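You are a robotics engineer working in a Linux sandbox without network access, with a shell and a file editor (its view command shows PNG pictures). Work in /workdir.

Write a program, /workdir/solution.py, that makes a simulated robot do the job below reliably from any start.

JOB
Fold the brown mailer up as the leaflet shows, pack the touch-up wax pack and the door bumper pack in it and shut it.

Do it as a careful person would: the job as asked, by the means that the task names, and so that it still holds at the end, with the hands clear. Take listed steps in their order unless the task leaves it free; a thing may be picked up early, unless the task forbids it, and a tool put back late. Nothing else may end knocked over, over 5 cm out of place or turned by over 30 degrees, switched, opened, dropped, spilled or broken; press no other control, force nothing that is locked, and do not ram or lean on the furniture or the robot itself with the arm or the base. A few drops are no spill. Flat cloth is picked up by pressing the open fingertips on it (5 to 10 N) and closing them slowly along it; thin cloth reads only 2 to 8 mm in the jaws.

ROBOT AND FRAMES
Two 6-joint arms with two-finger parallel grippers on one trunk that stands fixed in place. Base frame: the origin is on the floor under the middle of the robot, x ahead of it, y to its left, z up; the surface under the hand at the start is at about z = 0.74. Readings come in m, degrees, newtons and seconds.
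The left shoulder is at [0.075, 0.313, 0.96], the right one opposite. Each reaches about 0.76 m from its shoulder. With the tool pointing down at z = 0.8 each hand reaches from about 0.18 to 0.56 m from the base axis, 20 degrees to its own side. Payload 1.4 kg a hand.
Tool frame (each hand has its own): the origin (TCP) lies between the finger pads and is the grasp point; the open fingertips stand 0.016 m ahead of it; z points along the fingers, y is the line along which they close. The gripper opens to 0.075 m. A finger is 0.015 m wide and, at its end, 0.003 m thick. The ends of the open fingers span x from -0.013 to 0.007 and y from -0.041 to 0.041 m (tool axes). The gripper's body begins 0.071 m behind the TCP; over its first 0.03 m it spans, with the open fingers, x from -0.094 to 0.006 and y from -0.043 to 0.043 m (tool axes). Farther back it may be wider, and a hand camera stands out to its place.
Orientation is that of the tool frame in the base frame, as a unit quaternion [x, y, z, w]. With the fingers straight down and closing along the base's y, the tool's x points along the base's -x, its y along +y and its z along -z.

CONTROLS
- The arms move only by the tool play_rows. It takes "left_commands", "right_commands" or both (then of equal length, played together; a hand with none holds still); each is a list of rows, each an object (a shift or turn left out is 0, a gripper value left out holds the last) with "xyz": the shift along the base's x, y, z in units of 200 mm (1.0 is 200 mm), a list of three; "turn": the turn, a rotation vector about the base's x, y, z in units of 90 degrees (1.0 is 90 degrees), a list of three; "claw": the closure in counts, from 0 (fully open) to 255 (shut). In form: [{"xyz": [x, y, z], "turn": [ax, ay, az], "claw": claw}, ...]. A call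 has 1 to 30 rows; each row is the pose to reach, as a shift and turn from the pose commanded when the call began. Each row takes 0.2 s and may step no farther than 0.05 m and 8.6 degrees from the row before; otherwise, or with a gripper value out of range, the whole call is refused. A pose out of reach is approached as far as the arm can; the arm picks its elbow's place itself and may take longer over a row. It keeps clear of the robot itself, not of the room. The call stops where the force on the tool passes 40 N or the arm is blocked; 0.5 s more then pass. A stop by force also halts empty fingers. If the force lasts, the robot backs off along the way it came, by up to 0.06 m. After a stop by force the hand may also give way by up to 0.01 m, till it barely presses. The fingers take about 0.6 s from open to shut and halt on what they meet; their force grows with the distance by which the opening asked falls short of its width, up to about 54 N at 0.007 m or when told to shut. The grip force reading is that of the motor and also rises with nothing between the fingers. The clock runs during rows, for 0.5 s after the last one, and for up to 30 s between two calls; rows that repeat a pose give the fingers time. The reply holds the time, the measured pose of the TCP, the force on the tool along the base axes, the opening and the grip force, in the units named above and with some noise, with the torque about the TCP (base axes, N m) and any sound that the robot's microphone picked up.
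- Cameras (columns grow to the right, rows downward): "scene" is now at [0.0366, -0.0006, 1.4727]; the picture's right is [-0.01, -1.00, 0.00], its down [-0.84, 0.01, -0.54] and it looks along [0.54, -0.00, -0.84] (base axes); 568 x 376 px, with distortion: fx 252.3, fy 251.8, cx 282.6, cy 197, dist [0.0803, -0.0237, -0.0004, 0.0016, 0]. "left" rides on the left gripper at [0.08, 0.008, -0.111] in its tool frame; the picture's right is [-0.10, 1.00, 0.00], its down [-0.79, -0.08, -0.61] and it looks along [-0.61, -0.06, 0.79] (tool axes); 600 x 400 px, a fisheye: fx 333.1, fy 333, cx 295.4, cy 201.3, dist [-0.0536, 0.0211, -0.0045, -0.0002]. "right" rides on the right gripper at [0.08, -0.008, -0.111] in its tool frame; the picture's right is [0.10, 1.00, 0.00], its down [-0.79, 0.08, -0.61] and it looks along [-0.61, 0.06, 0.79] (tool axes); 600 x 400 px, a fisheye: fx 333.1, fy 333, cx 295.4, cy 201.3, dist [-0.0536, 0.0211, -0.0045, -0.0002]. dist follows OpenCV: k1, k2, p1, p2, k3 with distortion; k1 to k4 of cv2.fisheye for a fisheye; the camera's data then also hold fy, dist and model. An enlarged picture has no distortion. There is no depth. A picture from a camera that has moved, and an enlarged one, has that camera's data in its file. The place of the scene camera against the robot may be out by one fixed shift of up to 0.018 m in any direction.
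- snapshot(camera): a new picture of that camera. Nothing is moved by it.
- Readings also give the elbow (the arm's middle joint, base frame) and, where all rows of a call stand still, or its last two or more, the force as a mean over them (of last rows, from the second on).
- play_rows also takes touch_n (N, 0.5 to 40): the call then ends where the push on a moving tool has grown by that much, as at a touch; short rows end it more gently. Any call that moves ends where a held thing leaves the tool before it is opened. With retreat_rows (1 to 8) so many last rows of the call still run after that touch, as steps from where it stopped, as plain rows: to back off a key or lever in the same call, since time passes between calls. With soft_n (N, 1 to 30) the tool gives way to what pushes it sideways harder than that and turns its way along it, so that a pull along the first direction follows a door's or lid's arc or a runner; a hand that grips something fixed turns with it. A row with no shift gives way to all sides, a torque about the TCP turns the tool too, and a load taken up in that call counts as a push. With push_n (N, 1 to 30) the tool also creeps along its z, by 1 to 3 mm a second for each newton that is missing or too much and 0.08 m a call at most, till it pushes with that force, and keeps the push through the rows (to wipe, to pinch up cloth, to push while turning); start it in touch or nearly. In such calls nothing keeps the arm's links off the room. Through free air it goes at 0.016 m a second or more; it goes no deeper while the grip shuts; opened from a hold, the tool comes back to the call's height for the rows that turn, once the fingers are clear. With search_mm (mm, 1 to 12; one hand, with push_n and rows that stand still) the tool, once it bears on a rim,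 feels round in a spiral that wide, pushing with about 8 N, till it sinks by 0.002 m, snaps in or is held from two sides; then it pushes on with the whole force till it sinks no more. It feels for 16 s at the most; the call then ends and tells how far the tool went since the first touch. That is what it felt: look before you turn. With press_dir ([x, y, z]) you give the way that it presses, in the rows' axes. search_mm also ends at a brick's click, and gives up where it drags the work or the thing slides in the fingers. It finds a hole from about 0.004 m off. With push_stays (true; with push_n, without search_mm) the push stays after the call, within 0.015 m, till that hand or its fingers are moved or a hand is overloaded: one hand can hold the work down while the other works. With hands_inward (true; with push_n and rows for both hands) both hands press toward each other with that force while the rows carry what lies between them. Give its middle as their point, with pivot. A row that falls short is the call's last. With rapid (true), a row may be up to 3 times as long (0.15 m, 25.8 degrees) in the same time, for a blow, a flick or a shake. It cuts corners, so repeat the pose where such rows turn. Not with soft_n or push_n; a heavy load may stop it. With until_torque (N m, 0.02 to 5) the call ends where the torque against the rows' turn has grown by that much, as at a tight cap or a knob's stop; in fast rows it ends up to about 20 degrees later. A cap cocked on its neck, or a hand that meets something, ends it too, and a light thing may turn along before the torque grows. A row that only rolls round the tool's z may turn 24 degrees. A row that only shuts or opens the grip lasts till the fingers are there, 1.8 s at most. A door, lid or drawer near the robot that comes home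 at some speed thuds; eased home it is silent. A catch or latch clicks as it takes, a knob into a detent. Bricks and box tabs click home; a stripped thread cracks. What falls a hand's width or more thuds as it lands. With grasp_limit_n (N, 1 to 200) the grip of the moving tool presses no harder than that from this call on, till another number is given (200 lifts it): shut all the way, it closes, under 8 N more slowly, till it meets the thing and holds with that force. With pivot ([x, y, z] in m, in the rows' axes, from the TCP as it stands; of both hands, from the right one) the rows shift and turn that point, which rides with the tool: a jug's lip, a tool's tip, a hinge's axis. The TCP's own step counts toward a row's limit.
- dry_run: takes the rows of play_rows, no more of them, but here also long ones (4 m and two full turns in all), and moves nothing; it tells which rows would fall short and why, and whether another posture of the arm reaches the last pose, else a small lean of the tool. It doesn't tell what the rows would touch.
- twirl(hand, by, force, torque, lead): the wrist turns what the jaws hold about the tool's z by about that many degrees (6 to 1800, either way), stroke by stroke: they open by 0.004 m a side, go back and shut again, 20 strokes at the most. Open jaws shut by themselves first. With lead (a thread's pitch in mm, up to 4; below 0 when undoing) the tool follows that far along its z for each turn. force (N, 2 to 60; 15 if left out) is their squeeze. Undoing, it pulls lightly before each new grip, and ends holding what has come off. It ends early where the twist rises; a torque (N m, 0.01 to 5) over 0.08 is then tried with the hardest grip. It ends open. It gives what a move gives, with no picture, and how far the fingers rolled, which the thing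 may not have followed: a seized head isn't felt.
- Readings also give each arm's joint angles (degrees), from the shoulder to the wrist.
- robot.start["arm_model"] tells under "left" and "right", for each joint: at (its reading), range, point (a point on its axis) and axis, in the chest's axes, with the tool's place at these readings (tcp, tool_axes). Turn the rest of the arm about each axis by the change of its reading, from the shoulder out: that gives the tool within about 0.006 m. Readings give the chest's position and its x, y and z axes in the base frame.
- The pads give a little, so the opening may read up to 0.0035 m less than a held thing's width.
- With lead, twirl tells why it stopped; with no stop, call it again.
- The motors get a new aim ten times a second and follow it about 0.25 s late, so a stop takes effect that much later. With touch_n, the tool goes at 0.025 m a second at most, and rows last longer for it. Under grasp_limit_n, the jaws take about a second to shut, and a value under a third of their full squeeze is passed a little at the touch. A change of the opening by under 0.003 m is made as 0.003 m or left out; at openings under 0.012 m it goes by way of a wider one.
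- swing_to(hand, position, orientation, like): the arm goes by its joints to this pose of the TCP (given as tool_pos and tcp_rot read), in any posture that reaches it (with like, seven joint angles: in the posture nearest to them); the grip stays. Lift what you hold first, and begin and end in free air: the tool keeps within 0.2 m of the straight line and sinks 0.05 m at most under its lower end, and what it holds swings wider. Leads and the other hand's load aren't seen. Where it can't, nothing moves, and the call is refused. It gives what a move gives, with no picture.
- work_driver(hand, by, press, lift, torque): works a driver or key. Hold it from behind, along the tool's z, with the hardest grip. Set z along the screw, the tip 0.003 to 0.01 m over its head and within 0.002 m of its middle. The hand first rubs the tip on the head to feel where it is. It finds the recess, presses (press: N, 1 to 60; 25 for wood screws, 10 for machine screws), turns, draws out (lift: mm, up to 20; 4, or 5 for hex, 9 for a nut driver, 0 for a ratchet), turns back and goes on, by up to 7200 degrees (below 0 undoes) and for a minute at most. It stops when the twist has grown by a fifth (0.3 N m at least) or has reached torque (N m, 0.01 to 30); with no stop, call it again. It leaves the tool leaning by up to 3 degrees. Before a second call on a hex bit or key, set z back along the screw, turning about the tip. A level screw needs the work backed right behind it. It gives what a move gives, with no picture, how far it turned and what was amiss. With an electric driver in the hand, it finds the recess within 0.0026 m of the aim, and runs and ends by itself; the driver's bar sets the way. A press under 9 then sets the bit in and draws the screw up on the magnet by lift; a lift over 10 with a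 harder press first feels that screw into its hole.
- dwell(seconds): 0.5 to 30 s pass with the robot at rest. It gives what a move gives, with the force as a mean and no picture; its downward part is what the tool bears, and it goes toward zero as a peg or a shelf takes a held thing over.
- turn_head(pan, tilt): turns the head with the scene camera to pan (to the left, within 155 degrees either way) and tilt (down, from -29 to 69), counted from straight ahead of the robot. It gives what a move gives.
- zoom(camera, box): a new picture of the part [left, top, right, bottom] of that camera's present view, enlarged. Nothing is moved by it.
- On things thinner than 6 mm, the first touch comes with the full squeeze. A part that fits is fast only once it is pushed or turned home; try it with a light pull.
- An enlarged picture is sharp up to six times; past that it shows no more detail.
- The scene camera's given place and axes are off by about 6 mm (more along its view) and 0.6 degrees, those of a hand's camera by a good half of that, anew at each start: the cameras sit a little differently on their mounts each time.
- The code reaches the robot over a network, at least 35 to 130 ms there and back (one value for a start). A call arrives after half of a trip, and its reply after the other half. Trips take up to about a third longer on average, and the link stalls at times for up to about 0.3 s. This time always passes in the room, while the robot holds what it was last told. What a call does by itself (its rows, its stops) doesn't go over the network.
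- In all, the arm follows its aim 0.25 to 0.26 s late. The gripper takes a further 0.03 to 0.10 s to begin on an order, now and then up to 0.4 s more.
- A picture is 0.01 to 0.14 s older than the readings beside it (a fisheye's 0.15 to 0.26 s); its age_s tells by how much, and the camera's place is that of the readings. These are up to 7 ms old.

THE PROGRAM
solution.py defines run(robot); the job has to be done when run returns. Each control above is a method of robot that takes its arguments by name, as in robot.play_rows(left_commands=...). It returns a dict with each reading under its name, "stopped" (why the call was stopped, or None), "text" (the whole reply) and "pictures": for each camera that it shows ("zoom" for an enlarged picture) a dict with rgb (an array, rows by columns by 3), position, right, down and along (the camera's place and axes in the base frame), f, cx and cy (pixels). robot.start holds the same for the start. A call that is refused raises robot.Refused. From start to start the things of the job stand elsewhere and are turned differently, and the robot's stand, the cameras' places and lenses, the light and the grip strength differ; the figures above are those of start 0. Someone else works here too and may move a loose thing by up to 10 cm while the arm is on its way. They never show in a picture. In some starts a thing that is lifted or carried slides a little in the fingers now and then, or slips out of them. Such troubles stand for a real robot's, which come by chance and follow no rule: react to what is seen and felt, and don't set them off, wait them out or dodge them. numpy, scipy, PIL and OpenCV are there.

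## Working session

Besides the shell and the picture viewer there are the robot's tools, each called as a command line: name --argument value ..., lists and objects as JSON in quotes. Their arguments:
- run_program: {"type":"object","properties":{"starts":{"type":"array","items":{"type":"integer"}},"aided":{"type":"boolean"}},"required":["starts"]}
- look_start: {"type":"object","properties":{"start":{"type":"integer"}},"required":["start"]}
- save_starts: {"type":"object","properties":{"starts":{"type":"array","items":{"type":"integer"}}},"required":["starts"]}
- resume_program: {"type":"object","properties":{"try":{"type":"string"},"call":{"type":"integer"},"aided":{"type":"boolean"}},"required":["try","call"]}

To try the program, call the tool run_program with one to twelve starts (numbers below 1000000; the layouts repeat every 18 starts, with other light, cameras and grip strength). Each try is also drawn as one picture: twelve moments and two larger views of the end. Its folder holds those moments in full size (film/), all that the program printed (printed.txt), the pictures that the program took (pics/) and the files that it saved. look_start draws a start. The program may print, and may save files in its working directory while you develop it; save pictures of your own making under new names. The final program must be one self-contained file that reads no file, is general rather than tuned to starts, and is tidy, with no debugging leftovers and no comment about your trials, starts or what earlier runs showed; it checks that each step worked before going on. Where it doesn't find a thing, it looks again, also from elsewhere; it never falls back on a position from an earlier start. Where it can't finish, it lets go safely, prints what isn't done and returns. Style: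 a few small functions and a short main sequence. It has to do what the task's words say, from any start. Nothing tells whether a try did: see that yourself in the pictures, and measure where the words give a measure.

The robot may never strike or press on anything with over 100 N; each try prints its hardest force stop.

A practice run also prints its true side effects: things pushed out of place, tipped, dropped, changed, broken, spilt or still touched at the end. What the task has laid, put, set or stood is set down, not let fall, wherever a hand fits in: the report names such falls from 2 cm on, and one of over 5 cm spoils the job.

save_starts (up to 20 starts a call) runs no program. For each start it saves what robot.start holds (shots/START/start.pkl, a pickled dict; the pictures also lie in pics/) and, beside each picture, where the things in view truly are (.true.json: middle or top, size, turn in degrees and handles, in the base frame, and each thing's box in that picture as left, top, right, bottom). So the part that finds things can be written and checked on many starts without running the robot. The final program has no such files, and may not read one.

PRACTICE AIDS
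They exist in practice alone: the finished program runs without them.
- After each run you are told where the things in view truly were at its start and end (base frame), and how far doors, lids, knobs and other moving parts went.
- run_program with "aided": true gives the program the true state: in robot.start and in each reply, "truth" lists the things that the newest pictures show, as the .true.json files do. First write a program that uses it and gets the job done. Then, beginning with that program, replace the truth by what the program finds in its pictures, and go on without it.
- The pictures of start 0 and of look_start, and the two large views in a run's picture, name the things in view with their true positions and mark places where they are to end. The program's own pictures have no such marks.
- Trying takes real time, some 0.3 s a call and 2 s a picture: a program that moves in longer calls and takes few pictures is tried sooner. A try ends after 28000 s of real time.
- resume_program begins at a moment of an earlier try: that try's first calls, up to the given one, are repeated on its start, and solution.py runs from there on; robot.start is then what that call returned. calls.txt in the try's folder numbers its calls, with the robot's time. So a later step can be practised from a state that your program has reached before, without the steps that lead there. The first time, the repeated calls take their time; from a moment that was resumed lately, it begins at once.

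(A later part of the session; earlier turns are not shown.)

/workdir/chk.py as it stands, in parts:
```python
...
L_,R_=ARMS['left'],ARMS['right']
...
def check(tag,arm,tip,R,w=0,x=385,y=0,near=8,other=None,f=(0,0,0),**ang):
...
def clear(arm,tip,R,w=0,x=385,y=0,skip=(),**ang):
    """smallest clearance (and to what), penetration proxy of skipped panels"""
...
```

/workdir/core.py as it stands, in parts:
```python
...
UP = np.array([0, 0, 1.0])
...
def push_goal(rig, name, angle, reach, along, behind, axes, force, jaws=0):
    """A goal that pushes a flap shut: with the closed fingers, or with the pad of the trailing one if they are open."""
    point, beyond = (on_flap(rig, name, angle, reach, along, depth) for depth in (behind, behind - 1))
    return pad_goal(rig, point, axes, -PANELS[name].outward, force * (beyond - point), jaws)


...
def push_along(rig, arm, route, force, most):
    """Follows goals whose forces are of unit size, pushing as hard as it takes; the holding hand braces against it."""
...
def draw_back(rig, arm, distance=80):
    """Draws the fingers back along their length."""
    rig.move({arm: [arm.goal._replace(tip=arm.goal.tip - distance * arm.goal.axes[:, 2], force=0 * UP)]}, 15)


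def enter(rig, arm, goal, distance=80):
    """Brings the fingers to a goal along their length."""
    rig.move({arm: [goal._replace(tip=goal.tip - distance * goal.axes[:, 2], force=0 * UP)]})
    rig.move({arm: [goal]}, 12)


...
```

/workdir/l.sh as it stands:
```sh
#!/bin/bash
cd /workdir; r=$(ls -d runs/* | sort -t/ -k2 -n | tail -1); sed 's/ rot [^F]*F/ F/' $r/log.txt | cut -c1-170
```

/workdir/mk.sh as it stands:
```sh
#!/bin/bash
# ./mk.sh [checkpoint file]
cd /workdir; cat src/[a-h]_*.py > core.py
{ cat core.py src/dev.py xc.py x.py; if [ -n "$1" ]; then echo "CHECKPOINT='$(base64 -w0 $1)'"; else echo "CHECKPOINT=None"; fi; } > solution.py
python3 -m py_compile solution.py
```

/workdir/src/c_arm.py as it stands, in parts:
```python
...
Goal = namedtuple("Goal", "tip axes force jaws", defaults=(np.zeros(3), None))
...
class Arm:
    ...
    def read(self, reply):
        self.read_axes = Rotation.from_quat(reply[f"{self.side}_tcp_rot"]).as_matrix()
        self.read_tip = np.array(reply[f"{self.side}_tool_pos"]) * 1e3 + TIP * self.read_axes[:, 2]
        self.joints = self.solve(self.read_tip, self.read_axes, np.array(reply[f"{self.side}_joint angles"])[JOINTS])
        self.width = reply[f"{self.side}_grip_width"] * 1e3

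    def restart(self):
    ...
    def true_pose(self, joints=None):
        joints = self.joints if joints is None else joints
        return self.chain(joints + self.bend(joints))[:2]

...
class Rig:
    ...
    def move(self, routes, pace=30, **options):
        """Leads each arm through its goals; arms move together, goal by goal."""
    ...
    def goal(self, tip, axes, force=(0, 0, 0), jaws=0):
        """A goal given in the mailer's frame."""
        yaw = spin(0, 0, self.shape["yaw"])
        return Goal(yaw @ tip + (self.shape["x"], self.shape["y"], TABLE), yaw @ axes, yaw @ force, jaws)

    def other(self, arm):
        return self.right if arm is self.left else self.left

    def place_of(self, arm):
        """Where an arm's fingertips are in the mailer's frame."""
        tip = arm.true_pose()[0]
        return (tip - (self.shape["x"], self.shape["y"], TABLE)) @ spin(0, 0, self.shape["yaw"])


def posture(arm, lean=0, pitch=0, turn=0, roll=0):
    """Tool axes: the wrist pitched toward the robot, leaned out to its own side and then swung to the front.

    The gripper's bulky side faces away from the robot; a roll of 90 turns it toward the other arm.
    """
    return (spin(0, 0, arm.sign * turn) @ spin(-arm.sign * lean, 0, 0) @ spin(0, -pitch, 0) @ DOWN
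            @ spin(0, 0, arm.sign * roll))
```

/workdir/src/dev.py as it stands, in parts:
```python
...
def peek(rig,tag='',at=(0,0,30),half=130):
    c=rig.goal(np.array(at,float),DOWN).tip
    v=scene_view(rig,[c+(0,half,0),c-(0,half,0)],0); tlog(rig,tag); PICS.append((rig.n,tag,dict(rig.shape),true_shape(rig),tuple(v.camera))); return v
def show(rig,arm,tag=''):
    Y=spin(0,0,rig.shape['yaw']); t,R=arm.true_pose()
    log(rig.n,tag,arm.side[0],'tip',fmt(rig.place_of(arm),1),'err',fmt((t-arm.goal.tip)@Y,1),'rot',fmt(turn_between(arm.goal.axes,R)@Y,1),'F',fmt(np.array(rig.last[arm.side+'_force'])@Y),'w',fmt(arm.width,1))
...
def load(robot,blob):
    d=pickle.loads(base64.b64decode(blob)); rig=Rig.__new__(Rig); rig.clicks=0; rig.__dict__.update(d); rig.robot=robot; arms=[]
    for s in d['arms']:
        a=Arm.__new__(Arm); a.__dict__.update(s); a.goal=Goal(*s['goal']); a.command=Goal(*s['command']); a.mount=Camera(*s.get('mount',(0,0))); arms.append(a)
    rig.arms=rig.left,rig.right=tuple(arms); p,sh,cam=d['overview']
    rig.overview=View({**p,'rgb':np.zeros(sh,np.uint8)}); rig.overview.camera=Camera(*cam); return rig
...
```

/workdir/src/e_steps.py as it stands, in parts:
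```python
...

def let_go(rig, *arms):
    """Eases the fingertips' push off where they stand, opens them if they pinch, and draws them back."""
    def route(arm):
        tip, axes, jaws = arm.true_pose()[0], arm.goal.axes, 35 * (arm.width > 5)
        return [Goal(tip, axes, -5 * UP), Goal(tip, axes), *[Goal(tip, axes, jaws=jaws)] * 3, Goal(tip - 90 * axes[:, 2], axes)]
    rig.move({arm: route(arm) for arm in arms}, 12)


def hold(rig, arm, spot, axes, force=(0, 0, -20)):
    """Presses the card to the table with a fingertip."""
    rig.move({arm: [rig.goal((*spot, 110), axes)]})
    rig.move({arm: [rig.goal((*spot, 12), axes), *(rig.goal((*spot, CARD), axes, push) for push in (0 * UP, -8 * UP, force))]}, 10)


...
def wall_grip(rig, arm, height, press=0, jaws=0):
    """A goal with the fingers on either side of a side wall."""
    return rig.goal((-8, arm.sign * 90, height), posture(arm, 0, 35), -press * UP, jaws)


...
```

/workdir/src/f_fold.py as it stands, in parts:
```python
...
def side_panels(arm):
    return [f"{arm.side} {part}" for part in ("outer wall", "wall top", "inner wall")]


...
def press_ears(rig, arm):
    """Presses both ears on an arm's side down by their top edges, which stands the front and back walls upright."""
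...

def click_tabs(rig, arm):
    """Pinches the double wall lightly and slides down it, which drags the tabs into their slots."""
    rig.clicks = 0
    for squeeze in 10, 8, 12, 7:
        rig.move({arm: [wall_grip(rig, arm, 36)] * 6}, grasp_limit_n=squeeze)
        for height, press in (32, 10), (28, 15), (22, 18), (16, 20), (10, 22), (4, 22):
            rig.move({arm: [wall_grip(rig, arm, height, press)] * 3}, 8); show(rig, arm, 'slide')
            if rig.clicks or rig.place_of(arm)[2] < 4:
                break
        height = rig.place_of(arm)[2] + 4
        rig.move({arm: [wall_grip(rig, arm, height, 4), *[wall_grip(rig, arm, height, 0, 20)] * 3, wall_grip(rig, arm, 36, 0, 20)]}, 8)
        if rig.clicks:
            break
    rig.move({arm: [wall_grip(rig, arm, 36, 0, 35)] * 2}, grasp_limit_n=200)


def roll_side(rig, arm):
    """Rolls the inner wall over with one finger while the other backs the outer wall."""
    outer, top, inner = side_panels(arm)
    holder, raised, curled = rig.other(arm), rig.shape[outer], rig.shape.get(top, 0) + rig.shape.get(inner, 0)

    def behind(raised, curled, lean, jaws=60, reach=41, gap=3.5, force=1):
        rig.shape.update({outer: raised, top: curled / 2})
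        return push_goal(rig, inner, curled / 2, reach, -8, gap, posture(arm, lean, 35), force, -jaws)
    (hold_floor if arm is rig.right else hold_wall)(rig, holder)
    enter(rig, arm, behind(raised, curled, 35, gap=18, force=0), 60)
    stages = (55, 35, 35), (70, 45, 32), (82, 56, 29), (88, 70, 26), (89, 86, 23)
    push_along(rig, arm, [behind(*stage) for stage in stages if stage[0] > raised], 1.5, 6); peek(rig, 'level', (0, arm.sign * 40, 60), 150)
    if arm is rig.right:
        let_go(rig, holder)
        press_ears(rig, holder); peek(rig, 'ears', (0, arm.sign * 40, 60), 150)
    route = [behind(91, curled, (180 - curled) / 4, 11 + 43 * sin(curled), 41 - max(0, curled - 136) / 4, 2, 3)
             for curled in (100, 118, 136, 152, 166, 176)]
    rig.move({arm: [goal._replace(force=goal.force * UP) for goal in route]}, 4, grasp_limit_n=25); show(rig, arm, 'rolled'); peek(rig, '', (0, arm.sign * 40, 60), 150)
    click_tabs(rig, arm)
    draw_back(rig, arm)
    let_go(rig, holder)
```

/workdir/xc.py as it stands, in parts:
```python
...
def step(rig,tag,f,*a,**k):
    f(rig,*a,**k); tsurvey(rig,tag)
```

View /workdir/tmp/a.png

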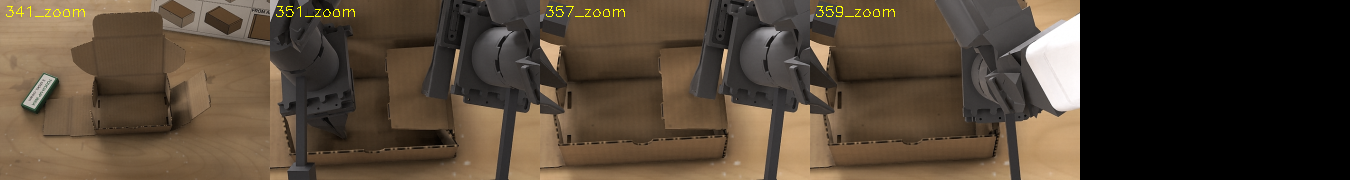

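```bash
cd /workdir
python3 - <<'E'
s=open('src/e_steps.py').read()
a=s.index('def let_go'); b=s.index('def hold(')
s=s[:a]+'''def let_go(rig, *arms, lift=90):
    """Eases the fingertips' push off where they stand, opens them if they pinch, and draws them back."""
    def route(arm):
        tip, axes, jaws = arm.true_pose()[0], arm.goal.axes, 30 * (arm.width > 5)
        return [Goal(tip, axes, -5 * UP), *[Goal(tip + 2 * UP, axes, jaws=jaws)] * 3, Goal(tip - lift * axes[:, 2], axes)]
    rig.move({arm: route(arm) for arm in arms}, 12)


'''+s[b:]
s=s.replace("rig.goal((-8, arm.sign * 90, height), posture(arm, 0, 35), -press * UP, jaws)","rig.goal((0, arm.sign * 90, height), posture(arm, 0, 33), -press * UP, jaws)")
open('src/e_steps.py','w').write(s)
s=open('src/f_fold.py').read()
a=s.index('def click_tabs'); b=s.index('def roll_side')
s=s[:a]+'''def click_tabs(rig, arm):
    """Pinches the double wall lightly and slides down it, which drags the tabs into their slots."""
    rig.clicks = 0
    for jaws in 7.6, 7.9, 7.3, 8.2:
        rig.move({arm: [wall_grip(rig, arm, 38, 0, jaws)] * 5}, 8, grasp_limit_n=200); show(rig, arm, 'pinch g%.0f' % rig.last[arm.side + '_gripper_force']); peek(rig, '', (0, arm.sign * 40, 60), 150)
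        for press in range(9, 28, 2):
            rig.move({arm: [wall_grip(rig, arm, 38, press, jaws)] * 3}, 8); show(rig, arm, 'slide %d' % press)
            if rig.clicks or rig.place_of(arm)[2] < 16:
                break
        peek(rig, '', (0, arm.sign * 40, 60), 150)
        let_go(rig, arm, lift=20)
        if rig.clicks:
            break


'''+s[b:]
s=s.replace("reach, -8, gap, posture(arm, lean, 35)","reach, -2, gap, posture(arm, lean, 33)")
open('src/f_fold.py','w').write(s)
E
./mk.sh runs/048_start11/ck_rside.pkl
```

```text
(no output)
```

resume_program --try "048_start11" --call 286 --aided true

```text
start 11: the program ran to its end; ended at 591 s after 28 calls; force stops 0; side effects: care box left front ear is still touched; care box right side is still touched; care box right inner is still touched; picture: runs/056_start11/film.png
truly, at the start (base frame, m): brown mailer middle [0.404, -0.057, 0.741], turned -54.0 degrees; touch-up wax pack middle [0.473, 0.249, 0.749], turned 162.0 degrees; brown mailer inside top [0.407, -0.055, 0.743], turned -54.0 degrees; door bumper pack middle [0.513, -0.408, 0.749], turned 157.0 degrees; black bar pull middle [0.531, 0.65, 0.825], turned -95.0 degrees; cabinet hinge carton middle [0.37, 0.73, 0.832], turned 180.0 degrees; brown mailer right front ear middle [0.402, -0.201, 0.741], turned to -0.0 degrees (shut 90.0, open 0.0); brown mailer left lid wing middle [0.482, 0.131, 0.741], turned to 0.0 degrees (shut 90.0, open 0.0); brown mailer left inner wall middle [0.289, 0.099, 0.741], turned to 0.0 degrees (shut 90.0, open 0.0)
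truly, at the end (base frame, m): brown mailer middle [0.428, 0.017, 0.742], turned -86.0 degrees; touch-up wax pack middle [0.484, 0.264, 0.749], turned 155.0 degrees; brown mailer inside top [0.432, 0.017, 0.744], turned -86.0 degrees; door bumper pack middle [0.513, -0.408, 0.749], turned 157.0 degrees; brown mailer right inner wall middle [0.433, -0.07, 0.777], turned to 111.8 degrees (shut 90.0, open 0.0); brown mailer right outer wall middle [0.434, -0.076, 0.774], turned to 90.0 degrees (shut 90.0, open 0.0); brown mailer right wall top middle [0.433, -0.073, 0.807], turned to 68.2 degrees (shut 90.0, open 0.0); brown mailer right front ear middle [0.4, -0.075, 0.774], turned to 89.6 degrees (shut 90.0, open 0.0); brown mailer right back ear middle [0.469, -0.071, 0.776], turned to 89.6 degrees (shut 90.0, open 0.0); brown mailer left front ear middle [0.388, 0.108, 0.774], turned to 81.3 degrees (shut 90.0, open 0.0); brown mailer left back ear middle [0.458, 0.112, 0.776], turned to 83.6 degrees (shut 90.0, open 0.0); brown mailer left outer wall middle [0.42, 0.142, 0.742], turned to -0.3 degrees (shut 90.0, open 0.0); brown mailer left lid wing middle [0.492, 0.126, 0.861], turned to 0.5 degrees (shut 90.0, open 0.0); brown mailer left wall top middle [0.418, 0.176, 0.742], turned to 0.3 degrees (shut 90.0, open 0.0); brown mailer right lid wing middle [0.493, -0.081, 0.862], turned to 31.9 degrees (shut 90.0, open 0.0); brown mailer front wall middle [0.369, 0.013, 0.773], turned to 85.5 degrees (shut 90.0, open 0.0)
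truly, parts that move: brown mailer right front ear turns from 90 (shut) to 0 (open) degrees: -0 at the start, -0 to 118.1 on the way, 89.6 at the end; brown mailer left lid wing turns from 90 (shut) to 0 (open) degrees: 0 at the start, 0 to 0.5 on the way, 0.5 at the end; brown mailer left inner wall turns from 90 (shut) to 0 (open) degrees: 0 at the start, 0 to 0 on the way, 0 at the end; brown mailer right inner wall turns from 90 (shut) to 0 (open) degrees: 4.3 at the start, 4.3 to 111.8 on the way, 111.8 at the end; brown mailer right wall top turns from 90 (shut) to 0 (open) degrees: 5.6 at the start, 5.6 to 75.5 on the way, 68.2 at the end; brown mailer left wall top turns from 90 (shut) to 0 (open) degrees: 0.3 at the start, 0.3 to 0.3 on the way, 0.3 at the end; brown mailer left front ear turns from 90 (shut) to 0 (open) degrees: 77.6 at the start, 77.6 to 82.1 on the way, 81.3 at the end; brown mailer right outer wall turns from 90 (shut) to 0 (open) degrees: 46.4 at the start, 46.4 to 95.8 on the way, 90 at the end
```

```bash
cd /workdir; ./l.sh | tail -n +6; python3 tools.py last 5 270 '0:'
```

```text
296 level TRUE 426 15 4  F=76 B=73 lfe=78 rfe=118 lbe=84 rbe=113 ro=96 rt=60 ri=20 rw=32
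301 ears TRUE 426 16 4  F=86 B=81 lfe=80 rfe=99 lbe=85 rbe=94 ro=91 rt=68 ri=16 rw=32
302 rolled r tip -2.5 -87.0 33.1 err -0.5 1.7 -0.7 F -2 -3 1 w 14.8
303  TRUE 426 16 4  F=86 B=82 lfe=80 rfe=89 lbe=85 rbe=89 ro=89 rt=75 ri=96 rw=32
304 pinch g18 r tip -1.0 -89.5 36.3 err -1.0 0.5 -1.7 F -1 -1 -2 w 8.9
305  TRUE 427 16 4 tilt 1 z 742.0 F=86 B=82 lfe=80 rfe=90 lbe=85 rbe=90 ro=90 rt=68 ri=112 rw=32
306 slide 9 r tip -6.1 -90.0 32.1 err -6.1 0.0 -5.9 F 2 1 3 w 8.9
307 slide 11 r tip -7.4 -90.4 31.0 err -7.4 -0.4 -7.0 F 1 1 5 w 8.9
308 slide 13 r tip -8.0 -90.1 30.4 err -8.0 -0.1 -7.6 F 1 1 7 w 8.9
309 slide 15 r tip -8.9 -89.7 29.7 err -8.9 0.3 -8.3 F -1 -1 9 w 8.9
310 slide 17 r tip -9.4 -89.3 29.2 err -9.4 0.7 -8.8 F 4 2 10 w 8.9
311 slide 19 r tip -9.4 -89.4 28.6 err -9.4 0.6 -9.4 F 3 2 12 w 8.9
312 slide 21 r tip -10.4 -89.4 27.7 err -10.4 0.6 -10.3 F 3 2 13 w 8.9
313 slide 23 r tip -11.9 -90.6 26.0 err -11.9 -0.6 -12.0 F 1 2 15 w 8.9
314 play_rows stopped in row 3 (right hand): the arm was blocked; the commanded pose is now the measured one ['stops so far: 1', 'stopped in row 3 (right hand): the arm w
^^^^^^^^^^^^^^^^^^^^^^^^^^^^^^^^^
  File "solution.py", line 1058, in step
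    f(rig,*a,**k); tsurvey(rig,tag)
    ~^^^^^^^^^^^^
  File "solution.py", line 970, in roll_side
    click_tabs(rig, arm)
    ~~~~~~~~~~^^^^^^^^^^
  File "solution.py", line 943, in click_tabs
    rig.move({arm: [wall_grip(rig, arm, 38, press, jaws)] * 3}, 8); show(rig, arm, 'slide %d' % press)
    ~~~~~~~~^^^^^^^^^^^^^^^^^^^^^^^^^^^^^^^^^^^^^^^^^^^^^^^^^^^^^^
  File "solution.py", line 458, in move
    raise Trouble(f"a move was cut short ({reply['stopped'] or 'out of reach'})")
<run_path>.Trouble: a move was cut short (stopped in row 3 (right hand): the arm was blocked; the commanded pose is now the measured one)

runs/056_start11 5
```

```bash
cd /workdir; python3 - <<'E'
s=open('src/e_steps.py').read()
s=s.replace("posture(arm, 0, 33), -press * UP, jaws)","posture(arm, 0, 33), press * np.array([0.2, 0, -1]), jaws)")
open('src/e_steps.py','w').write(s)
s=open('src/c_arm.py').read()
s=s.replace('''        self.width = reply[f"{self.side}_grip_width"] * 1e3
''','''        self.width, self.squeeze = reply[f"{self.side}_grip_width"] * 1e3, reply[f"{self.side}_gripper_force"]
''')
open('src/c_arm.py','w').write(s)
s=open('src/f_fold.py').read()
a=s.index('def click_tabs'); b=s.index('def roll_side')
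s=s[:a]+'''def click_tabs(rig, arm):
    """Pinches the double wall lightly and slides down it, which drags the tabs into their slots."""
    rig.clicks, jaws = 0, 8.0
    for squeeze in 12, 10, 14, 8:
        for _ in range(3):
            rig.move({arm: [wall_grip(rig, arm, 34, 0, jaws)] * 4}, 8, grasp_limit_n=200); show(rig, arm, 'pinch %.1f g%.1f' % (jaws, arm.squeeze))
            if abs(arm.squeeze - squeeze) < 2:
                break
            jaws += (arm.squeeze - squeeze) / 9
        peek(rig, '', (0, arm.sign * 40, 60), 150)
        for press in range(8, 22, 2):
            rig.move({arm: [wall_grip(rig, arm, rig.place_of(arm)[2], press, None)] * 3}, 8); show(rig, arm, 'slide %d' % press)
            if rig.clicks or rig.place_of(arm)[2] < 12:
                break
        peek(rig, '', (0, arm.sign * 40, 60), 150)
        let_go(rig, arm, lift=20)
        if rig.clicks:
            break


'''+s[b:]
open('src/f_fold.py','w').write(s)
E
./mk.sh runs/048_start11/ck_rside.pkl
```

```text
(no output)
```

resume_program --try "048_start11" --call 286 --aided true

```text
start 11: the program ran to its end; ended at 757 s after 135 calls; force stops 0; side effects: none; picture: runs/057_start11/film.png
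truly, at the start (base frame, m): brown mailer middle [0.404, -0.057, 0.741], turned -54.0 degrees; touch-up wax pack middle [0.473, 0.249, 0.749], turned 162.0 degrees; brown mailer inside top [0.407, -0.055, 0.743], turned -54.0 degrees; door bumper pack middle [0.513, -0.408, 0.749], turned 157.0 degrees; black bar pull middle [0.531, 0.65, 0.825], turned -95.0 degrees; cabinet hinge carton middle [0.37, 0.73, 0.832], turned 180.0 degrees; brown mailer right front ear middle [0.402, -0.201, 0.741], turned to -0.0 degrees (shut 90.0, open 0.0); brown mailer left lid wing middle [0.482, 0.131, 0.741], turned to 0.0 degrees (shut 90.0, open 0.0); brown mailer left inner wall middle [0.289, 0.099, 0.741], turned to 0.0 degrees (shut 90.0, open 0.0)
truly, at the end (base frame, m): brown mailer middle [0.463, 0.036, 0.741], turned -81.0 degrees; touch-up wax pack middle [0.481, 0.261, 0.749], turned 154.0 degrees; brown mailer inside top [0.467, 0.037, 0.743], turned -81.0 degrees; door bumper pack middle [0.513, -0.408, 0.749], turned 157.0 degrees; cabinet hinge carton middle [0.37, 0.73, 0.832], turned 180.0 degrees; brown mailer left wall top middle [0.441, 0.167, 0.794], turned to 53.9 degrees (shut 90.0, open 0.0); black bar pull middle [0.531, 0.65, 0.825], turned -95.0 degrees; brown mailer left inner wall middle [0.446, 0.139, 0.812], turned to 46.6 degrees (shut 90.0, open 0.0); brown mailer left lid wing middle [0.505, 0.15, 0.86], turned to 0.4 degrees (shut 90.0, open 0.0); brown mailer left outer wall middle [0.444, 0.148, 0.766], turned to 50.6 degrees (shut 90.0, open 0.0); brown mailer left front ear middle [0.416, 0.12, 0.773], turned to 88.6 degrees (shut 90.0, open 0.0); brown mailer right lid wing middle [0.529, -0.057, 0.86], turned to 26.9 degrees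 (shut 90.0, open 0.0); brown mailer right wall top middle [0.478, -0.053, 0.805], turned to 77.1 degrees (shut 90.0, open 0.0); brown mailer right front ear middle [0.446, -0.058, 0.773], turned to 89.5 degrees (shut 90.0, open 0.0); brown mailer left back ear middle [0.48, 0.132, 0.772], turned to 85.1 degrees (shut 90.0, open 0.0); brown mailer right outer wall middle [0.478, -0.056, 0.773], turned to 89.7 degrees (shut 90.0, open 0.0)
truly, parts that move: brown mailer right front ear turns from 90 (shut) to 0 (open) degrees: -0 at the start, -0 to 118.1 on the way, 89.5 at the end; brown mailer left lid wing turns from 90 (shut) to 0 (open) degrees: 0 at the start, 0 to 0.5 on the way, 0.4 at the end; brown mailer left inner wall turns from 90 (shut) to 0 (open) degrees: 0 at the start, -0.6 to 81.3 on the way, 46.6 at the end; brown mailer right inner wall turns from 90 (shut) to 0 (open) degrees: 4.3 at the start, 4.3 to 111.2 on the way, 102.1 at the end; brown mailer right wall top turns from 90 (shut) to 0 (open) degrees: 5.6 at the start, 5.6 to 79.8 on the way, 77.1 at the end; brown mailer left wall top turns from 90 (shut) to 0 (open) degrees: 0.3 at the start, 0.3 to 98 on the way, 53.9 at the end; brown mailer left front ear turns from 90 (shut) to 0 (open) degrees: 77.6 at the start, 77.6 to 90 on the way, 88.6 at the end; brown mailer right outer wall turns from 90 (shut) to 0 (open) degrees: 46.4 at the start, 46.4 to 95.8 on the way, 89.7 at the end
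```

```bash
cd /workdir; ./l.sh | tail -n +9 | sed 's/lfe.*rbe=[0-9]*//; s/tip .* err/err/'; python3 tools.py last 5 270 '0:'
```

```text
303  TRUE 426 16 4 tilt 1 z 743.0 F=86 B=83  ro=89 rt=79 ri=90 rw=32
304 pinch 8.0 g6.7 r err -1.3 0.1 -0.3 F -3 -3 0 w 9.1
305 pinch 7.4 g10.2 r err -1.2 0.0 -0.3 F -3 -3 1 w 9.1
306  TRUE 427 16 4  F=86 B=83  ro=90 rt=69 ri=111 rw=32
307 slide 8 r err -2.3 -0.3 -2.5 F -3 -3 9 w 9.1
308 slide 10 r err -2.2 -0.8 -1.2 F -3 -1 12 w 9.1
309 slide 12 r err -2.5 -0.7 -1.4 F -1 0 14 w 9.1
310 slide 14 r err -2.7 -0.8 -2.3 F -2 -0 15 w 9.3
311 slide 16 r err -3.2 -0.7 -4.7 F -1 1 15 w 9.3
312 slide 18 r err -3.8 -1.2 -7.8 F -0 2 15 w 9.3
313 play_rows None ['heard: click, click']
313 slide 20 r err -4.6 -1.1 -10.2 F -0 2 14 w 9.1
314  TRUE 427 15 4  F=86 B=84  ro=90 rt=80 ri=101
322 rroll TRUE 426 15 4  F=88 lfe=78 rfe=90 ro=90 rt=79 ri=101 rw=31
CHECKPOINT rroll call 322
pry left wall top table 1.8 -6.1 2.0 4.7
  miss -2.7 -0.3 0.8
   20 -0.1 -3.4 22.4
   28 -0.3 -6.3 30.8
   36 -0.3 -9.6 36.7
   44 -0.1 -14.7 42.8
333 pry l err -2.7 3.4 -2.6 F -1 5 -1 w 40.3
334 bite l err -4.4 6.2 -0.1 F -5 4 6 w 40.1
335 pried TRUE 428 17 5  F=88 B=88  lt=7 ro=90 rt=79 ri=102 rw=28
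336 f2.8 l err -5.4 7.4 -3.4 F 5 1 -3 w 25.8
337 f2.0 l err -2.4 -2.5 2.8 F -1 1 -2 w 25.8
338 f1.8 l err 0.9 -1.7 0.7 F -0 1 -3 w 25.8
339 f1.6 l err 0.7 -1.6 0.2 F 3 1 -2 w 25.8
340 f1.7 l err -0.2 -0.1 -0.6 F -1 2 -2 w 25.6
341 f1.7 l err -0.8 -0.9 -0.6 F -4 3 1 w 25.6
343 bent TRUE 429 15 5  F=87 B=88  lo=84 lt=16 li=6 ro=90 rt=79 ri=102 rw=28
351 lside TRUE 429 15 5  F=88 lfe=89 rfe=90 lo=46 lt=10 li=1 ro=90 rt=78 ri=101 rw=28
CHECKPOINT lside call 351
357 f1.2 l err -1.1 -2.4 1.2 F 1 0 -4 w 59.7
358 f1.6 l err -1.7 0.7 -1.1 F -1 2 -4 w 59.7
359 f2.1 l err -2.5 6.4 -4.4 F -3 5 2 w 59.5
360 f1.8 l err -2.4 9.4 -6.4 F -3 4 3 w 59.7
361 f1.1 l err -1.1 6.0 -4.4 F -3 4 2 w 59.7
362 level TRUE 431 19 6  F=88 B=88  lo=90 lt=79 li=10 ro=90 rt=78 ri=102 rw=27
363 rolled l err -0.8 -1.7 -0.6 F -3 3 -1 w 21.3
364  TRUE 431 19 6 tilt 1 z 743.0 F=88 B=88  lo=89 lt=98 li=63 ro=90 rt=78 ri=102 rw=27
365 pinch 8.0 g47.5 l err -2.3 -2.9 1.1 F -4 6 2 w 19.9
366 pinch 11.9 g45.9 l err -2.2 -2.9 1.1 F -4 6 3 w 19.8
367 pinch 15.7 g31.7 l err -2.0 -2.9 1.2 F -3 4 2 w 19.6
368  TRUE 432 18 6 tilt 1 z 744.0 F=88 B=88  lo=89 lt=92 li=72 ro=90 rt=78 ri=102 rw=27
369 slide 8 l err -2.6 -2.3 -0.7 F 1 3 4 w 19.4
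370 slide 10 l err -2.7 -2.1 -4.0 F -0 2 8 w 19.4
371 slide 12 l err -3.0 -1.3 -0.6 F -3 0 16 w 19.2
372 slide 14 l err -2.8 -0.7 -0.3 F -3 2 18 w 18.8
373 slide 16 l err -2.7 0.2 -0.3 F -5 3 20 w 18.6
374 slide 18 l err -2.5 0.8 0.0 F -5 2 22 w 18.8
375 slide 20 l err -2.8 0.8 -0.2 F -5 2 23 w 18.6
376  TRUE 432 18 6  F=88 B=88  lo=90 lt=84 li=81 ro=90 rt=78 ri=102 rw=27
378 play_rows stopped in row 6 (left hand): the held thing left the tool; the commanded pose is now the measured one ['stopped in row 6 (left hand): the held thing left t
379 pinch 17.9 g4.8 l err -0.7 -0.4 5.5 F -7 5 6 w 18.2
380 pinch 17.3 g3.6 l err -0.2 -0.7 5.7 F -5 0 5 w 18.2
381 pinch 16.6 g5.6 l err 0.0 -0.6 5.6 F -5 2 6 w 17.7
382  TRUE 434 18 5  F=88 B=88  lo=90 lt=85 li=79 ro=90 rt=78 ri=102 rw=27
383 slide 8 l err -0.3 -0.1 -0.7 F -2 0 6 w 17.7
384 slide 10 l err -0.5 0.1 -0.4 F -3 0 9 w 17.7
385 slide 12 l err -0.7 0.4 -1.3 F -5 1 12 w 17.9
386 slide 14 l err -0.4 0.2 -2.2 F -4 1 15 w 18.2
387 slide 16 l err -0.4 0.1 -1.2 F -4 -0 18 w 18.2
388 slide 18 l err -0.5 0.2 -0.5 F -5 0 21 w 18.2
389 slide 20 l err -0.6 0.2 -0.9 F -4 0 22 w 18.2
390  TRUE 434 18 5  F=88 B=88  lo=90 lt=84 li=80 ro=90 rt=78 ri=102 rw=27
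392 pinch 16.1 g4.4 l err -1.2 -1.9 9.3 F -5 2 6 w 16.9
393 pinch 15.1 g12.6 l err -0.5 -2.4 9.7 F -5 1 7 w 16.3
394  TRUE 436 15 4  F=88 B=88  lo=90 lt=86 li=78 ro=90 rt=78 ri=102 rw=27
395 slide 8 l err -1.0 -1.8 -0.4 F -3 -0 5 w 16.1
396 slide 10 l err -1.2 -1.7 -0.3 F -2 0 9 w 16.1
397 slide 12 l err -1.3 -1.1 -0.4 F -5 0 11 w 16.1
398 slide 14 l err -1.4 -0.9 -0.3 F -6 1 16 w 16.1
399 slide 16 l err -1.6 -1.3 -0.6 F -6 2 18 w 16.1
400 slide 18 l err -1.7 -1.1 -1.1 F -5 1 20 w 16.3
401 slide 20 l err -1.7 -0.9 -1.3 F -4 -1 22 w 16.5
402  TRUE 436 15 4  F=88 B=88  lo=90 lt=86 li=78 ro=90 rt=78 ri=102 rw=27
404 pinch 15.1 g7.4 l err -0.4 -3.6 15.3 F -7 2 10 w 15.0
405  TRUE 439 13 4  F=88 B=88  lo=90 lt=87 li=76 ro=90 rt=78 ri=102 rw=27
406 slide 8 l err -0.9 -2.6 -0.3 F -2 1 5 w 14.8
407 slide 10 l err -1.0 -2.4 -0.3 F -3 1 8 w 14.8
408 slide 12 l err -1.2 -2.0 -0.2 F -2 -0 12 w 14.8
409 slide 14 l err -1.4 -2.0 -0.9 F -5 0 12 w 15.0
410 slide 16 l err -1.3 -2.2 -1.8 F -4 1 17 w 14.3
411 slide 18 l err -1.6 -2.0 -0.3 F -5 1 21 w 14.1
412 slide 20 l err -1.7 -1.9 -0.2 F -5 1 23 w 14.1
413  TRUE 439 13 4  F=88 B=88  lo=90 lt=84 li=81 ro=90 rt=78 ri=102 rw=27
421 lroll TRUE 463 36 9  F=88 B=88 lfe=89 rfe=90 lbe=85 lo=51 lt=54 li=47 ro=90 rt=77 rw=27
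CHECKPOINT lroll call 421
runs/057_start11 30
```

```bash
cd /workdir
python3 - <<'E'
s=open('src/f_fold.py').read()
a=s.index('def click_tabs')
s=s[:a]+'''def click_tabs(rig, arm, squeeze):
    """Pinches the double wall lightly and slides down it, which drags the tabs into their slots."""
    jaws = arm.goal.jaws
    for _ in range(3):
        show(rig, arm, 'pinch %.1f g%.1f' % (jaws, arm.squeeze))
        if abs(arm.squeeze - squeeze) > 2:
            jaws += (arm.squeeze - squeeze) / 9
            rig.move({arm: [arm.goal._replace(jaws=jaws)] * 4})
    for press in range(10, 23, 2):
        if not rig.clicks and rig.place_of(arm)[2] > 10:
            rig.move({arm: [wall_grip(rig, arm, rig.place_of(arm)[2], press, None)] * 3}, 8); show(rig, arm, 'slide %d' % press)


def roll_side(rig, arm):
    """Rolls the inner wall over with one finger while the other backs the outer wall."""
    outer, top, inner = side_panels(arm)
    holder, raised, curled = rig.other(arm), rig.shape[outer], rig.shape.get(top, 0) + rig.shape.get(inner, 0)

    def behind(raised, curled, lean, jaws=60, reach=41, gap=3.5, force=1):
        rig.shape.update({outer: raised, top: curled / 2})
        return push_goal(rig, inner, curled / 2, reach, 0, gap, posture(arm, lean, 33), force, -jaws)
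    (hold_floor if arm is rig.right else hold_wall)(rig, holder)
    enter(rig, arm, behind(raised, curled, 35, gap=18, force=0), 60)
    stages = (55, 35, 35), (70, 45, 32), (82, 56, 29), (88, 70, 26), (89, 86, 23)
    push_along(rig, arm, [behind(*stage) for stage in stages if stage[0] > raised], 1.5, 6); peek(rig, 'level', (0, arm.sign * 40, 60), 150)
    if arm is rig.right:
        let_go(rig, holder)
        press_ears(rig, holder); peek(rig, 'ears', (0, arm.sign * 40, 60), 150)
    route = [behind(90, curled, lean, jaws, 38, 2, 3) for curled, lean, jaws in ((100, 20, 52), (120, 10, 46), (140, 0, 37))]
    rig.move({arm: [goal._replace(force=goal.force * UP) for goal in route]}, 4, grasp_limit_n=200)
    rig.clicks = 0
    for squeeze in 11, 11, 9, 13:
        rig.move({arm: [behind(90, 156, -11, 32, 36, 2, 0)]}, 4); show(rig, arm, 'leaning g%.0f' % arm.squeeze); peek(rig, '', (0, arm.sign * 40, 60), 150)
        rig.move({arm: [behind(90, 170, -6, 17, 35, 2, 0), *[wall_grip(rig, arm, 32, 0, 7.5)] * 4]}, 2); show(rig, arm, 'upright g%.0f' % arm.squeeze); peek(rig, '', (0, arm.sign * 40, 60), 150)
        if arm.width < 11.5:
            click_tabs(rig, arm, squeeze); peek(rig, '', (0, arm.sign * 40, 60), 150)
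        let_go(rig, arm, lift=10)
        if rig.clicks:
            break
    draw_back(rig, arm, 100)
    let_go(rig, holder)
'''
open('src/f_fold.py','w').write(s)
E
cat > x.py <<'E'
def experiment(rig):
    rig.shape['back wall']=88
    step(rig,'lroll',roll_side,rig.left)
E
cat > t.py <<'E'
from chk import *
base=dict(F=88,B=88,lfe=90,lbe=90,rfe=90,rbe=90,rw=32,ro=90,rt=80,ri=100,lo=90,lt=95,li=60)
for x in 400,425:
  check('lean in',L_,(0,86,30),posture(L_,-11,33),32,x=x,other=(R_,(0,-90,30),posture(R_,0,33),9),**base)
  check('lean in',R_,(0,-86,30),posture(R_,-11,33),32,x=x,other=(L_,(0,84,52),posture(L_,25,0,0,-90),30),**base)
E
python3 t.py; ./mk.sh runs/057_start11/ck_lside.pkl
```

```text
lean in    [ 0 86 30] | lfe:fin+5, lbe:fin+7 tip+8, lo:fin+1 tip+5, lt:fin+2, li:fin+8 fin-0 tip-0, OTHER m5-m5 2 | low 72 j5 59 
lean in    [  0 -86  30] | rfe:fin-5, rbe:fin-7 tip-8, rw:fin-6, ro:fin-1 tip-5, rt:fin-2, ri:fin-7, OTHER m5-cam 17 | low 72 j5 59 
lean in    [ 0 86 30] | lfe:fin+5, lbe:fin+7 tip+8, lo:fin+1 tip+5, lt:fin+2, li:fin+8 fin-0 tip-0, OTHER m5-m5 1 | low 72 j5 60 
lean in    [  0 -86  30] | rfe:fin-5, rbe:fin-7 tip-8, rw:fin-6, ro:fin-1 tip-5, rt:fin-2, ri:fin-7, OTHER m5-cam 21 | low 72 j5 60 
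```

resume_program --try "057_start11" --call 351 --aided true

```text
start 11: the program ran to its end; ended at 725 s after 40 calls; force stops 0; side effects: none; picture: runs/058_start11/film.png
truly, at the start (base frame, m): brown mailer middle [0.404, -0.057, 0.741], turned -54.0 degrees; touch-up wax pack middle [0.473, 0.249, 0.749], turned 162.0 degrees; brown mailer inside top [0.407, -0.055, 0.743], turned -54.0 degrees; door bumper pack middle [0.513, -0.408, 0.749], turned 157.0 degrees; black bar pull middle [0.531, 0.65, 0.825], turned -95.0 degrees; cabinet hinge carton middle [0.37, 0.73, 0.832], turned 180.0 degrees; brown mailer right front ear middle [0.402, -0.201, 0.741], turned to -0.0 degrees (shut 90.0, open 0.0); brown mailer left lid wing middle [0.482, 0.131, 0.741], turned to 0.0 degrees (shut 90.0, open 0.0); brown mailer left inner wall middle [0.289, 0.099, 0.741], turned to 0.0 degrees (shut 90.0, open 0.0)
truly, at the end (base frame, m): brown mailer middle [0.434, 0.015, 0.741], turned -83.0 degrees; touch-up wax pack middle [0.481, 0.261, 0.749], turned 154.0 degrees; brown mailer inside top [0.438, 0.015, 0.743], turned -83.0 degrees; door bumper pack middle [0.513, -0.408, 0.749], turned 157.0 degrees; cabinet hinge carton middle [0.37, 0.73, 0.832], turned 180.0 degrees; black bar pull middle [0.531, 0.65, 0.825], turned -95.0 degrees; brown mailer left lid wing middle [0.48, 0.126, 0.86], turned to 0.4 degrees (shut 90.0, open 0.0); brown mailer left wall top middle [0.423, 0.104, 0.805], turned to 79.7 degrees (shut 90.0, open 0.0); brown mailer right lid wing middle [0.494, -0.082, 0.86], turned to 26.3 degrees (shut 90.0, open 0.0); brown mailer right wall top middle [0.444, -0.075, 0.805], turned to 77.1 degrees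 (shut 90.0, open 0.0); brown mailer right front ear middle [0.413, -0.079, 0.772], turned to 89.5 degrees (shut 90.0, open 0.0); brown mailer left front ear middle [0.392, 0.1, 0.772], turned to 89.5 degrees (shut 90.0, open 0.0); brown mailer left outer wall middle [0.423, 0.107, 0.773], turned to 89.6 degrees (shut 90.0, open 0.0); brown mailer right outer wall middle [0.445, -0.078, 0.773], turned to 89.7 degrees (shut 90.0, open 0.0); brown mailer left inner wall middle [0.424, 0.1, 0.775], turned to 99.6 degrees (shut 90.0, open 0.0); brown mailer right inner wall middle [0.444, -0.071, 0.775], turned to 102.1 degrees (shut 90.0, open 0.0)
truly, parts that move: brown mailer right front ear turns from 90 (shut) to 0 (open) degrees: -0 at the start, -0 to 118.1 on the way, 89.5 at the end; brown mailer left lid wing turns from 90 (shut) to 0 (open) degrees: 0 at the start, 0 to 0.5 on the way, 0.4 at the end; brown mailer left inner wall turns from 90 (shut) to 0 (open) degrees: 0 at the start, -0.6 to 109.6 on the way, 99.6 at the end; brown mailer right inner wall turns from 90 (shut) to 0 (open) degrees: 4.3 at the start, 4.3 to 111.2 on the way, 102.1 at the end; brown mailer right wall top turns from 90 (shut) to 0 (open) degrees: 5.6 at the start, 5.6 to 79.8 on the way, 77.1 at the end; brown mailer left wall top turns from 90 (shut) to 0 (open) degrees: 0.3 at the start, 0.3 to 98.7 on the way, 79.7 at the end; brown mailer left front ear turns from 90 (shut) to 0 (open) degrees: 77.6 at the start, 77.6 to 90 on the way, 89.5 at the end; brown mailer right outer wall turns from 90 (shut) to 0 (open) degrees: 46.4 at the start, 46.4 to 95.8 on the way, 89.7 at the end
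```

```bash
cd /workdir; ./l.sh | tail -n +6 | sed 's/lfe.*rbe=[0-9]*//; s/tip .* err/err/; s/ro=.*//' | head -40
```

```text
362 level TRUE 431 19 6  F=88 B=88  lo=90 lt=78 li=10 
364 leaning g2 l err -0.5 1.3 0.5 F -2 2 0 w 31.9
365  TRUE 431 19 6  F=88 B=88  lo=90 lt=99 li=56 
366 upright g18 l err 2.5 3.4 6.6 F 0 -2 4 w 8.9
367  TRUE 432 18 5  F=88 B=88  lo=90 lt=72 li=108 
367 pinch 7.5 g17.7 l err 2.5 3.4 6.6 F 0 -2 4 w 8.9
368 pinch 8.2 g18.1 l err 2.5 3.4 6.6 F 1 -2 4 w 8.9
369 pinch 9.0 g23.3 l err 2.4 3.4 6.2 F 0 -2 2 w 8.9
371 slide 10 l err 0.7 3.8 -2.8 F -2 2 3 w 10.1
372 slide 12 l err -1.2 3.8 -10.3 F 0 -0 7 w 10.4
373 slide 14 l err -7.0 4.6 -17.5 F 1 -2 7 w 9.9
374  TRUE 432 18 5  F=88 B=88  lo=90 lt=76 li=104 
376 leaning g0 l err -0.5 1.0 0.3 F -2 3 1 w 32.9
377  TRUE 432 18 5  F=88 B=88  lo=90 lt=77 li=102 
378 play_rows None ['heard: click, click']
378 upright g31 l err -0.9 3.2 -1.6 F 2 -3 0 w 8.9
379  TRUE 433 17 5  F=88 B=88  lo=90 lt=79 li=101 
379 pinch 7.5 g30.6 l err -0.9 3.2 -1.6 F 2 -3 0 w 8.9
380 pinch 9.7 g2.0 l err -1.4 3.2 -1.9 F 2 -0 1 w 10.1
381 pinch 8.7 g54.2 l err -1.3 3.1 -1.9 F 1 -1 -1 w 8.6
383  TRUE 433 17 5  F=89 B=89  lo=90 lt=80 li=100 
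391 lroll TRUE 434 15 7  F=89 lfe=90 rfe=90 lo=90 lt=80 li=100 
CHECKPOINT lroll call 391
```

```bash
cd /workdir
python3 - <<'E'
import json,glob
for s in range(18):
    T={}
    for f in glob.glob(f'shots/{s}/pics/000_*.true.json'):
        d=json.load(open(f)); d=d if isinstance(d,list) else d.get('things',d)
        for t in d: T[t['name']]=t
    o=[]
    for n,t in T.items():
        if 'mailer' in n: continue
        c=t.get('centre') or t.get('top'); o.append('%s %.0f,%.0f,%.0f y%.0f'%(n.split()[0][:6],c[0]*1e3,c[1]*1e3,c[2]*1e3,t.get('yaw',0)))
    print(s,' | '.join(sorted(o)))
print(T['door bumper pack'])
E
cat > t.py <<'E'
from chk import *
import itertools
base=dict(F=89,B=89,lfe=90,lbe=90,rfe=90,rbe=90,rw=28,ro=90,rt=80,ri=100,lo=90,lt=80,li=100)
for arm,h in (L_,7),(R_,24):
  for x in 380,425:
    for roll in 90,-90:
      for lean in -10,0,10,20:
        print(arm.side,x,roll,lean,[('%d:%.0f%s'%(p,*clear(arm,(0,0,h),posture(arm,lean,p,0,roll),64,x=x,skip=('floor',),**base))) for p in (0,6,12,18)])
E
python3 t.py
```

```text
0 black 581,750,825 y-95 | cabine 420,830,832 y180 | cabine 82,892,834 y-177 | door 508,-324,749 y-72 | touch- 494,355,749 y70
1 door 482,-433,749 y128 | touch- 478,242,749 y40
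2 door 527,-211,749 y29 | touch- 554,341,749 y-168
3 door 466,-354,749 y-143 | touch- 411,267,749 y-139
4 black 481,700,825 y-95 | door 393,-366,749 y134 | touch- 447,283,749 y-163
5 door 470,-278,749 y-66 | touch- 443,440,749 y-108
6 door 446,-473,749 y-2 | touch- 434,258,749 y-87
7 door 547,-296,749 y-129 | touch- 524,394,749 y113
8 cabine 470,780,832 y180 | door 568,-398,749 y-104 | touch- 571,252,749 y-66
9 door 352,-286,749 y44 | touch- 375,379,749 y-15
10 door 560,-247,749 y-110 | touch- 502,408,749 y-34
11 black 531,650,825 y-95 | cabine 370,730,832 y180 | door 513,-408,749 y157 | touch- 473,249,749 y162
12 door 495,-310,749 y-171 | touch- 463,400,749 y107
13 black 531,750,825 y-95 | cabine 370,830,832 y180 | door 507,-299,749 y75 | touch- 491,249,749 y37
14 black 481,800,825 y-95 | cabine 320,880,832 y180 | door 469,-270,749 y-34 | touch- 396,398,749 y-94
15 black 531,700,825 y-95 | cabine 370,780,832 y180 | door 457,-430,749 y15 | touch- 457,304,749 y-124
16 door 553,-285,749 y-56 | touch- 526,365,749 y117
17 door 493,-341,749 y-170 | touch- 446,342,749 y-149
{'name': 'door bumper pack', 'centre': [0.493, -0.341, 0.749], 'size': [0.085, 0.052, 0.018], 'yaw': -170.0, 'tilt': 0, 'foot_top_z': [0.74, 0.758], 'box': [18, 194, 60, 241]}
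left 380 90 -10 ['0:0rfe:fin-', '6:0F:fin-', '12:0F:fin-', '18:0F:fin-']
left 380 90 0 ['0:0L:m5', '6:0F:fin-', '12:0F:fin-', '18:0F:fin-']
left 380 90 10 ['0:0L:m5', '6:0F:fin-', '12:0F:fin-', '18:0F:fin-']
left 380 90 20 ['0:0T:m5', '6:0F:fin-', '12:0F:fin-', '18:0F:fin-']
left 380 -90 -10 ['0:-14j6', '6:-16j6', '12:-16j6', '18:-17j6']
left 380 -90 0 ['0:-11j6', '6:-12j6', '12:-14j6', '18:-15j6']
left 380 -90 10 ['0:-8j6', '6:-10j6', '12:-12j6', '18:-14j6']
left 380 -90 20 ['0:-5j6', '6:-8j6', '12:-11j6', '18:-13j6']
left 425 90 -10 ['0:-99miss', '6:0F:fin-', '12:0F:fin-', '18:0F:fin-']
left 425 90 0 ['0:0L:m5', '6:0F:fin-', '12:0F:fin-', '18:0F:fin-']
left 425 90 10 ['0:0L:m5', '6:0F:fin-', '12:0F:fin-', '18:0F:fin-']
left 425 90 20 ['0:0T:m5', '6:0F:fin-', '12:0F:fin-', '18:0F:fin-']
left 425 -90 -10 ['0:-11j6', '6:-11j6', '12:-12j6', '18:-12j6']
left 425 -90 0 ['0:-7j6', '6:-8j6', '12:-9j6', '18:-10j6']
left 425 -90 10 ['0:-4j6', '6:-6j6', '12:-8j6', '18:-9j6']
left 425 -90 20 ['0:-2j6', '6:-5j6', '12:-7j6', '18:-9j6']
right 380 90 -10 ['0:1lw:fin-', '6:1F:fin+', '12:0F:fin+', '18:0F:fin+']
right 380 90 0 ['0:0T:m5', '6:6F:fin+', '12:0F:fin+', '18:0F:fin+']
right 380 90 10 ['0:0T:m5', '6:1T:m5', '12:0F:fin+', '18:0F:fin+']
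right 380 90 20 ['0:0T:m5', '6:0T:m5', '12:0F:fin+', '18:0F:fin+']
right 380 -90 -10 ['0:-14j6', '6:-16j6', '12:-16j6', '18:-17j6']
right 380 -90 0 ['0:-11j6', '6:-12j6', '12:-14j6', '18:-15j6']
right 380 -90 10 ['0:-8j6', '6:-10j6', '12:-12j6', '18:-14j6']
right 380 -90 20 ['0:-5j6', '6:-8j6', '12:-11j6', '18:-13j6']
right 425 90 -10 ['0:-99miss', '6:1F:fin+', '12:0F:fin+', '18:0F:fin+']
right 425 90 0 ['0:0T:m5', '6:1T:m5', '12:0F:fin+', '18:0F:fin+']
right 425 90 10 ['0:0T:m5', '6:0T:m5', '12:0F:fin+', '18:0F:fin+']
right 425 90 20 ['0:0T:m5', '6:0T:m5', '12:0F:fin+', '18:0F:fin+']
right 425 -90 -10 ['0:-11j6', '6:-11j6', '12:-12j6', '18:-12j6']
right 425 -90 0 ['0:-7j6', '6:-8j6', '12:-9j6', '18:-10j6']
right 425 -90 10 ['0:-4j6', '6:-6j6', '12:-8j6', '18:-9j6']
right 425 -90 20 ['0:-2j6', '6:-5j6', '12:-7j6', '18:-9j6']
```

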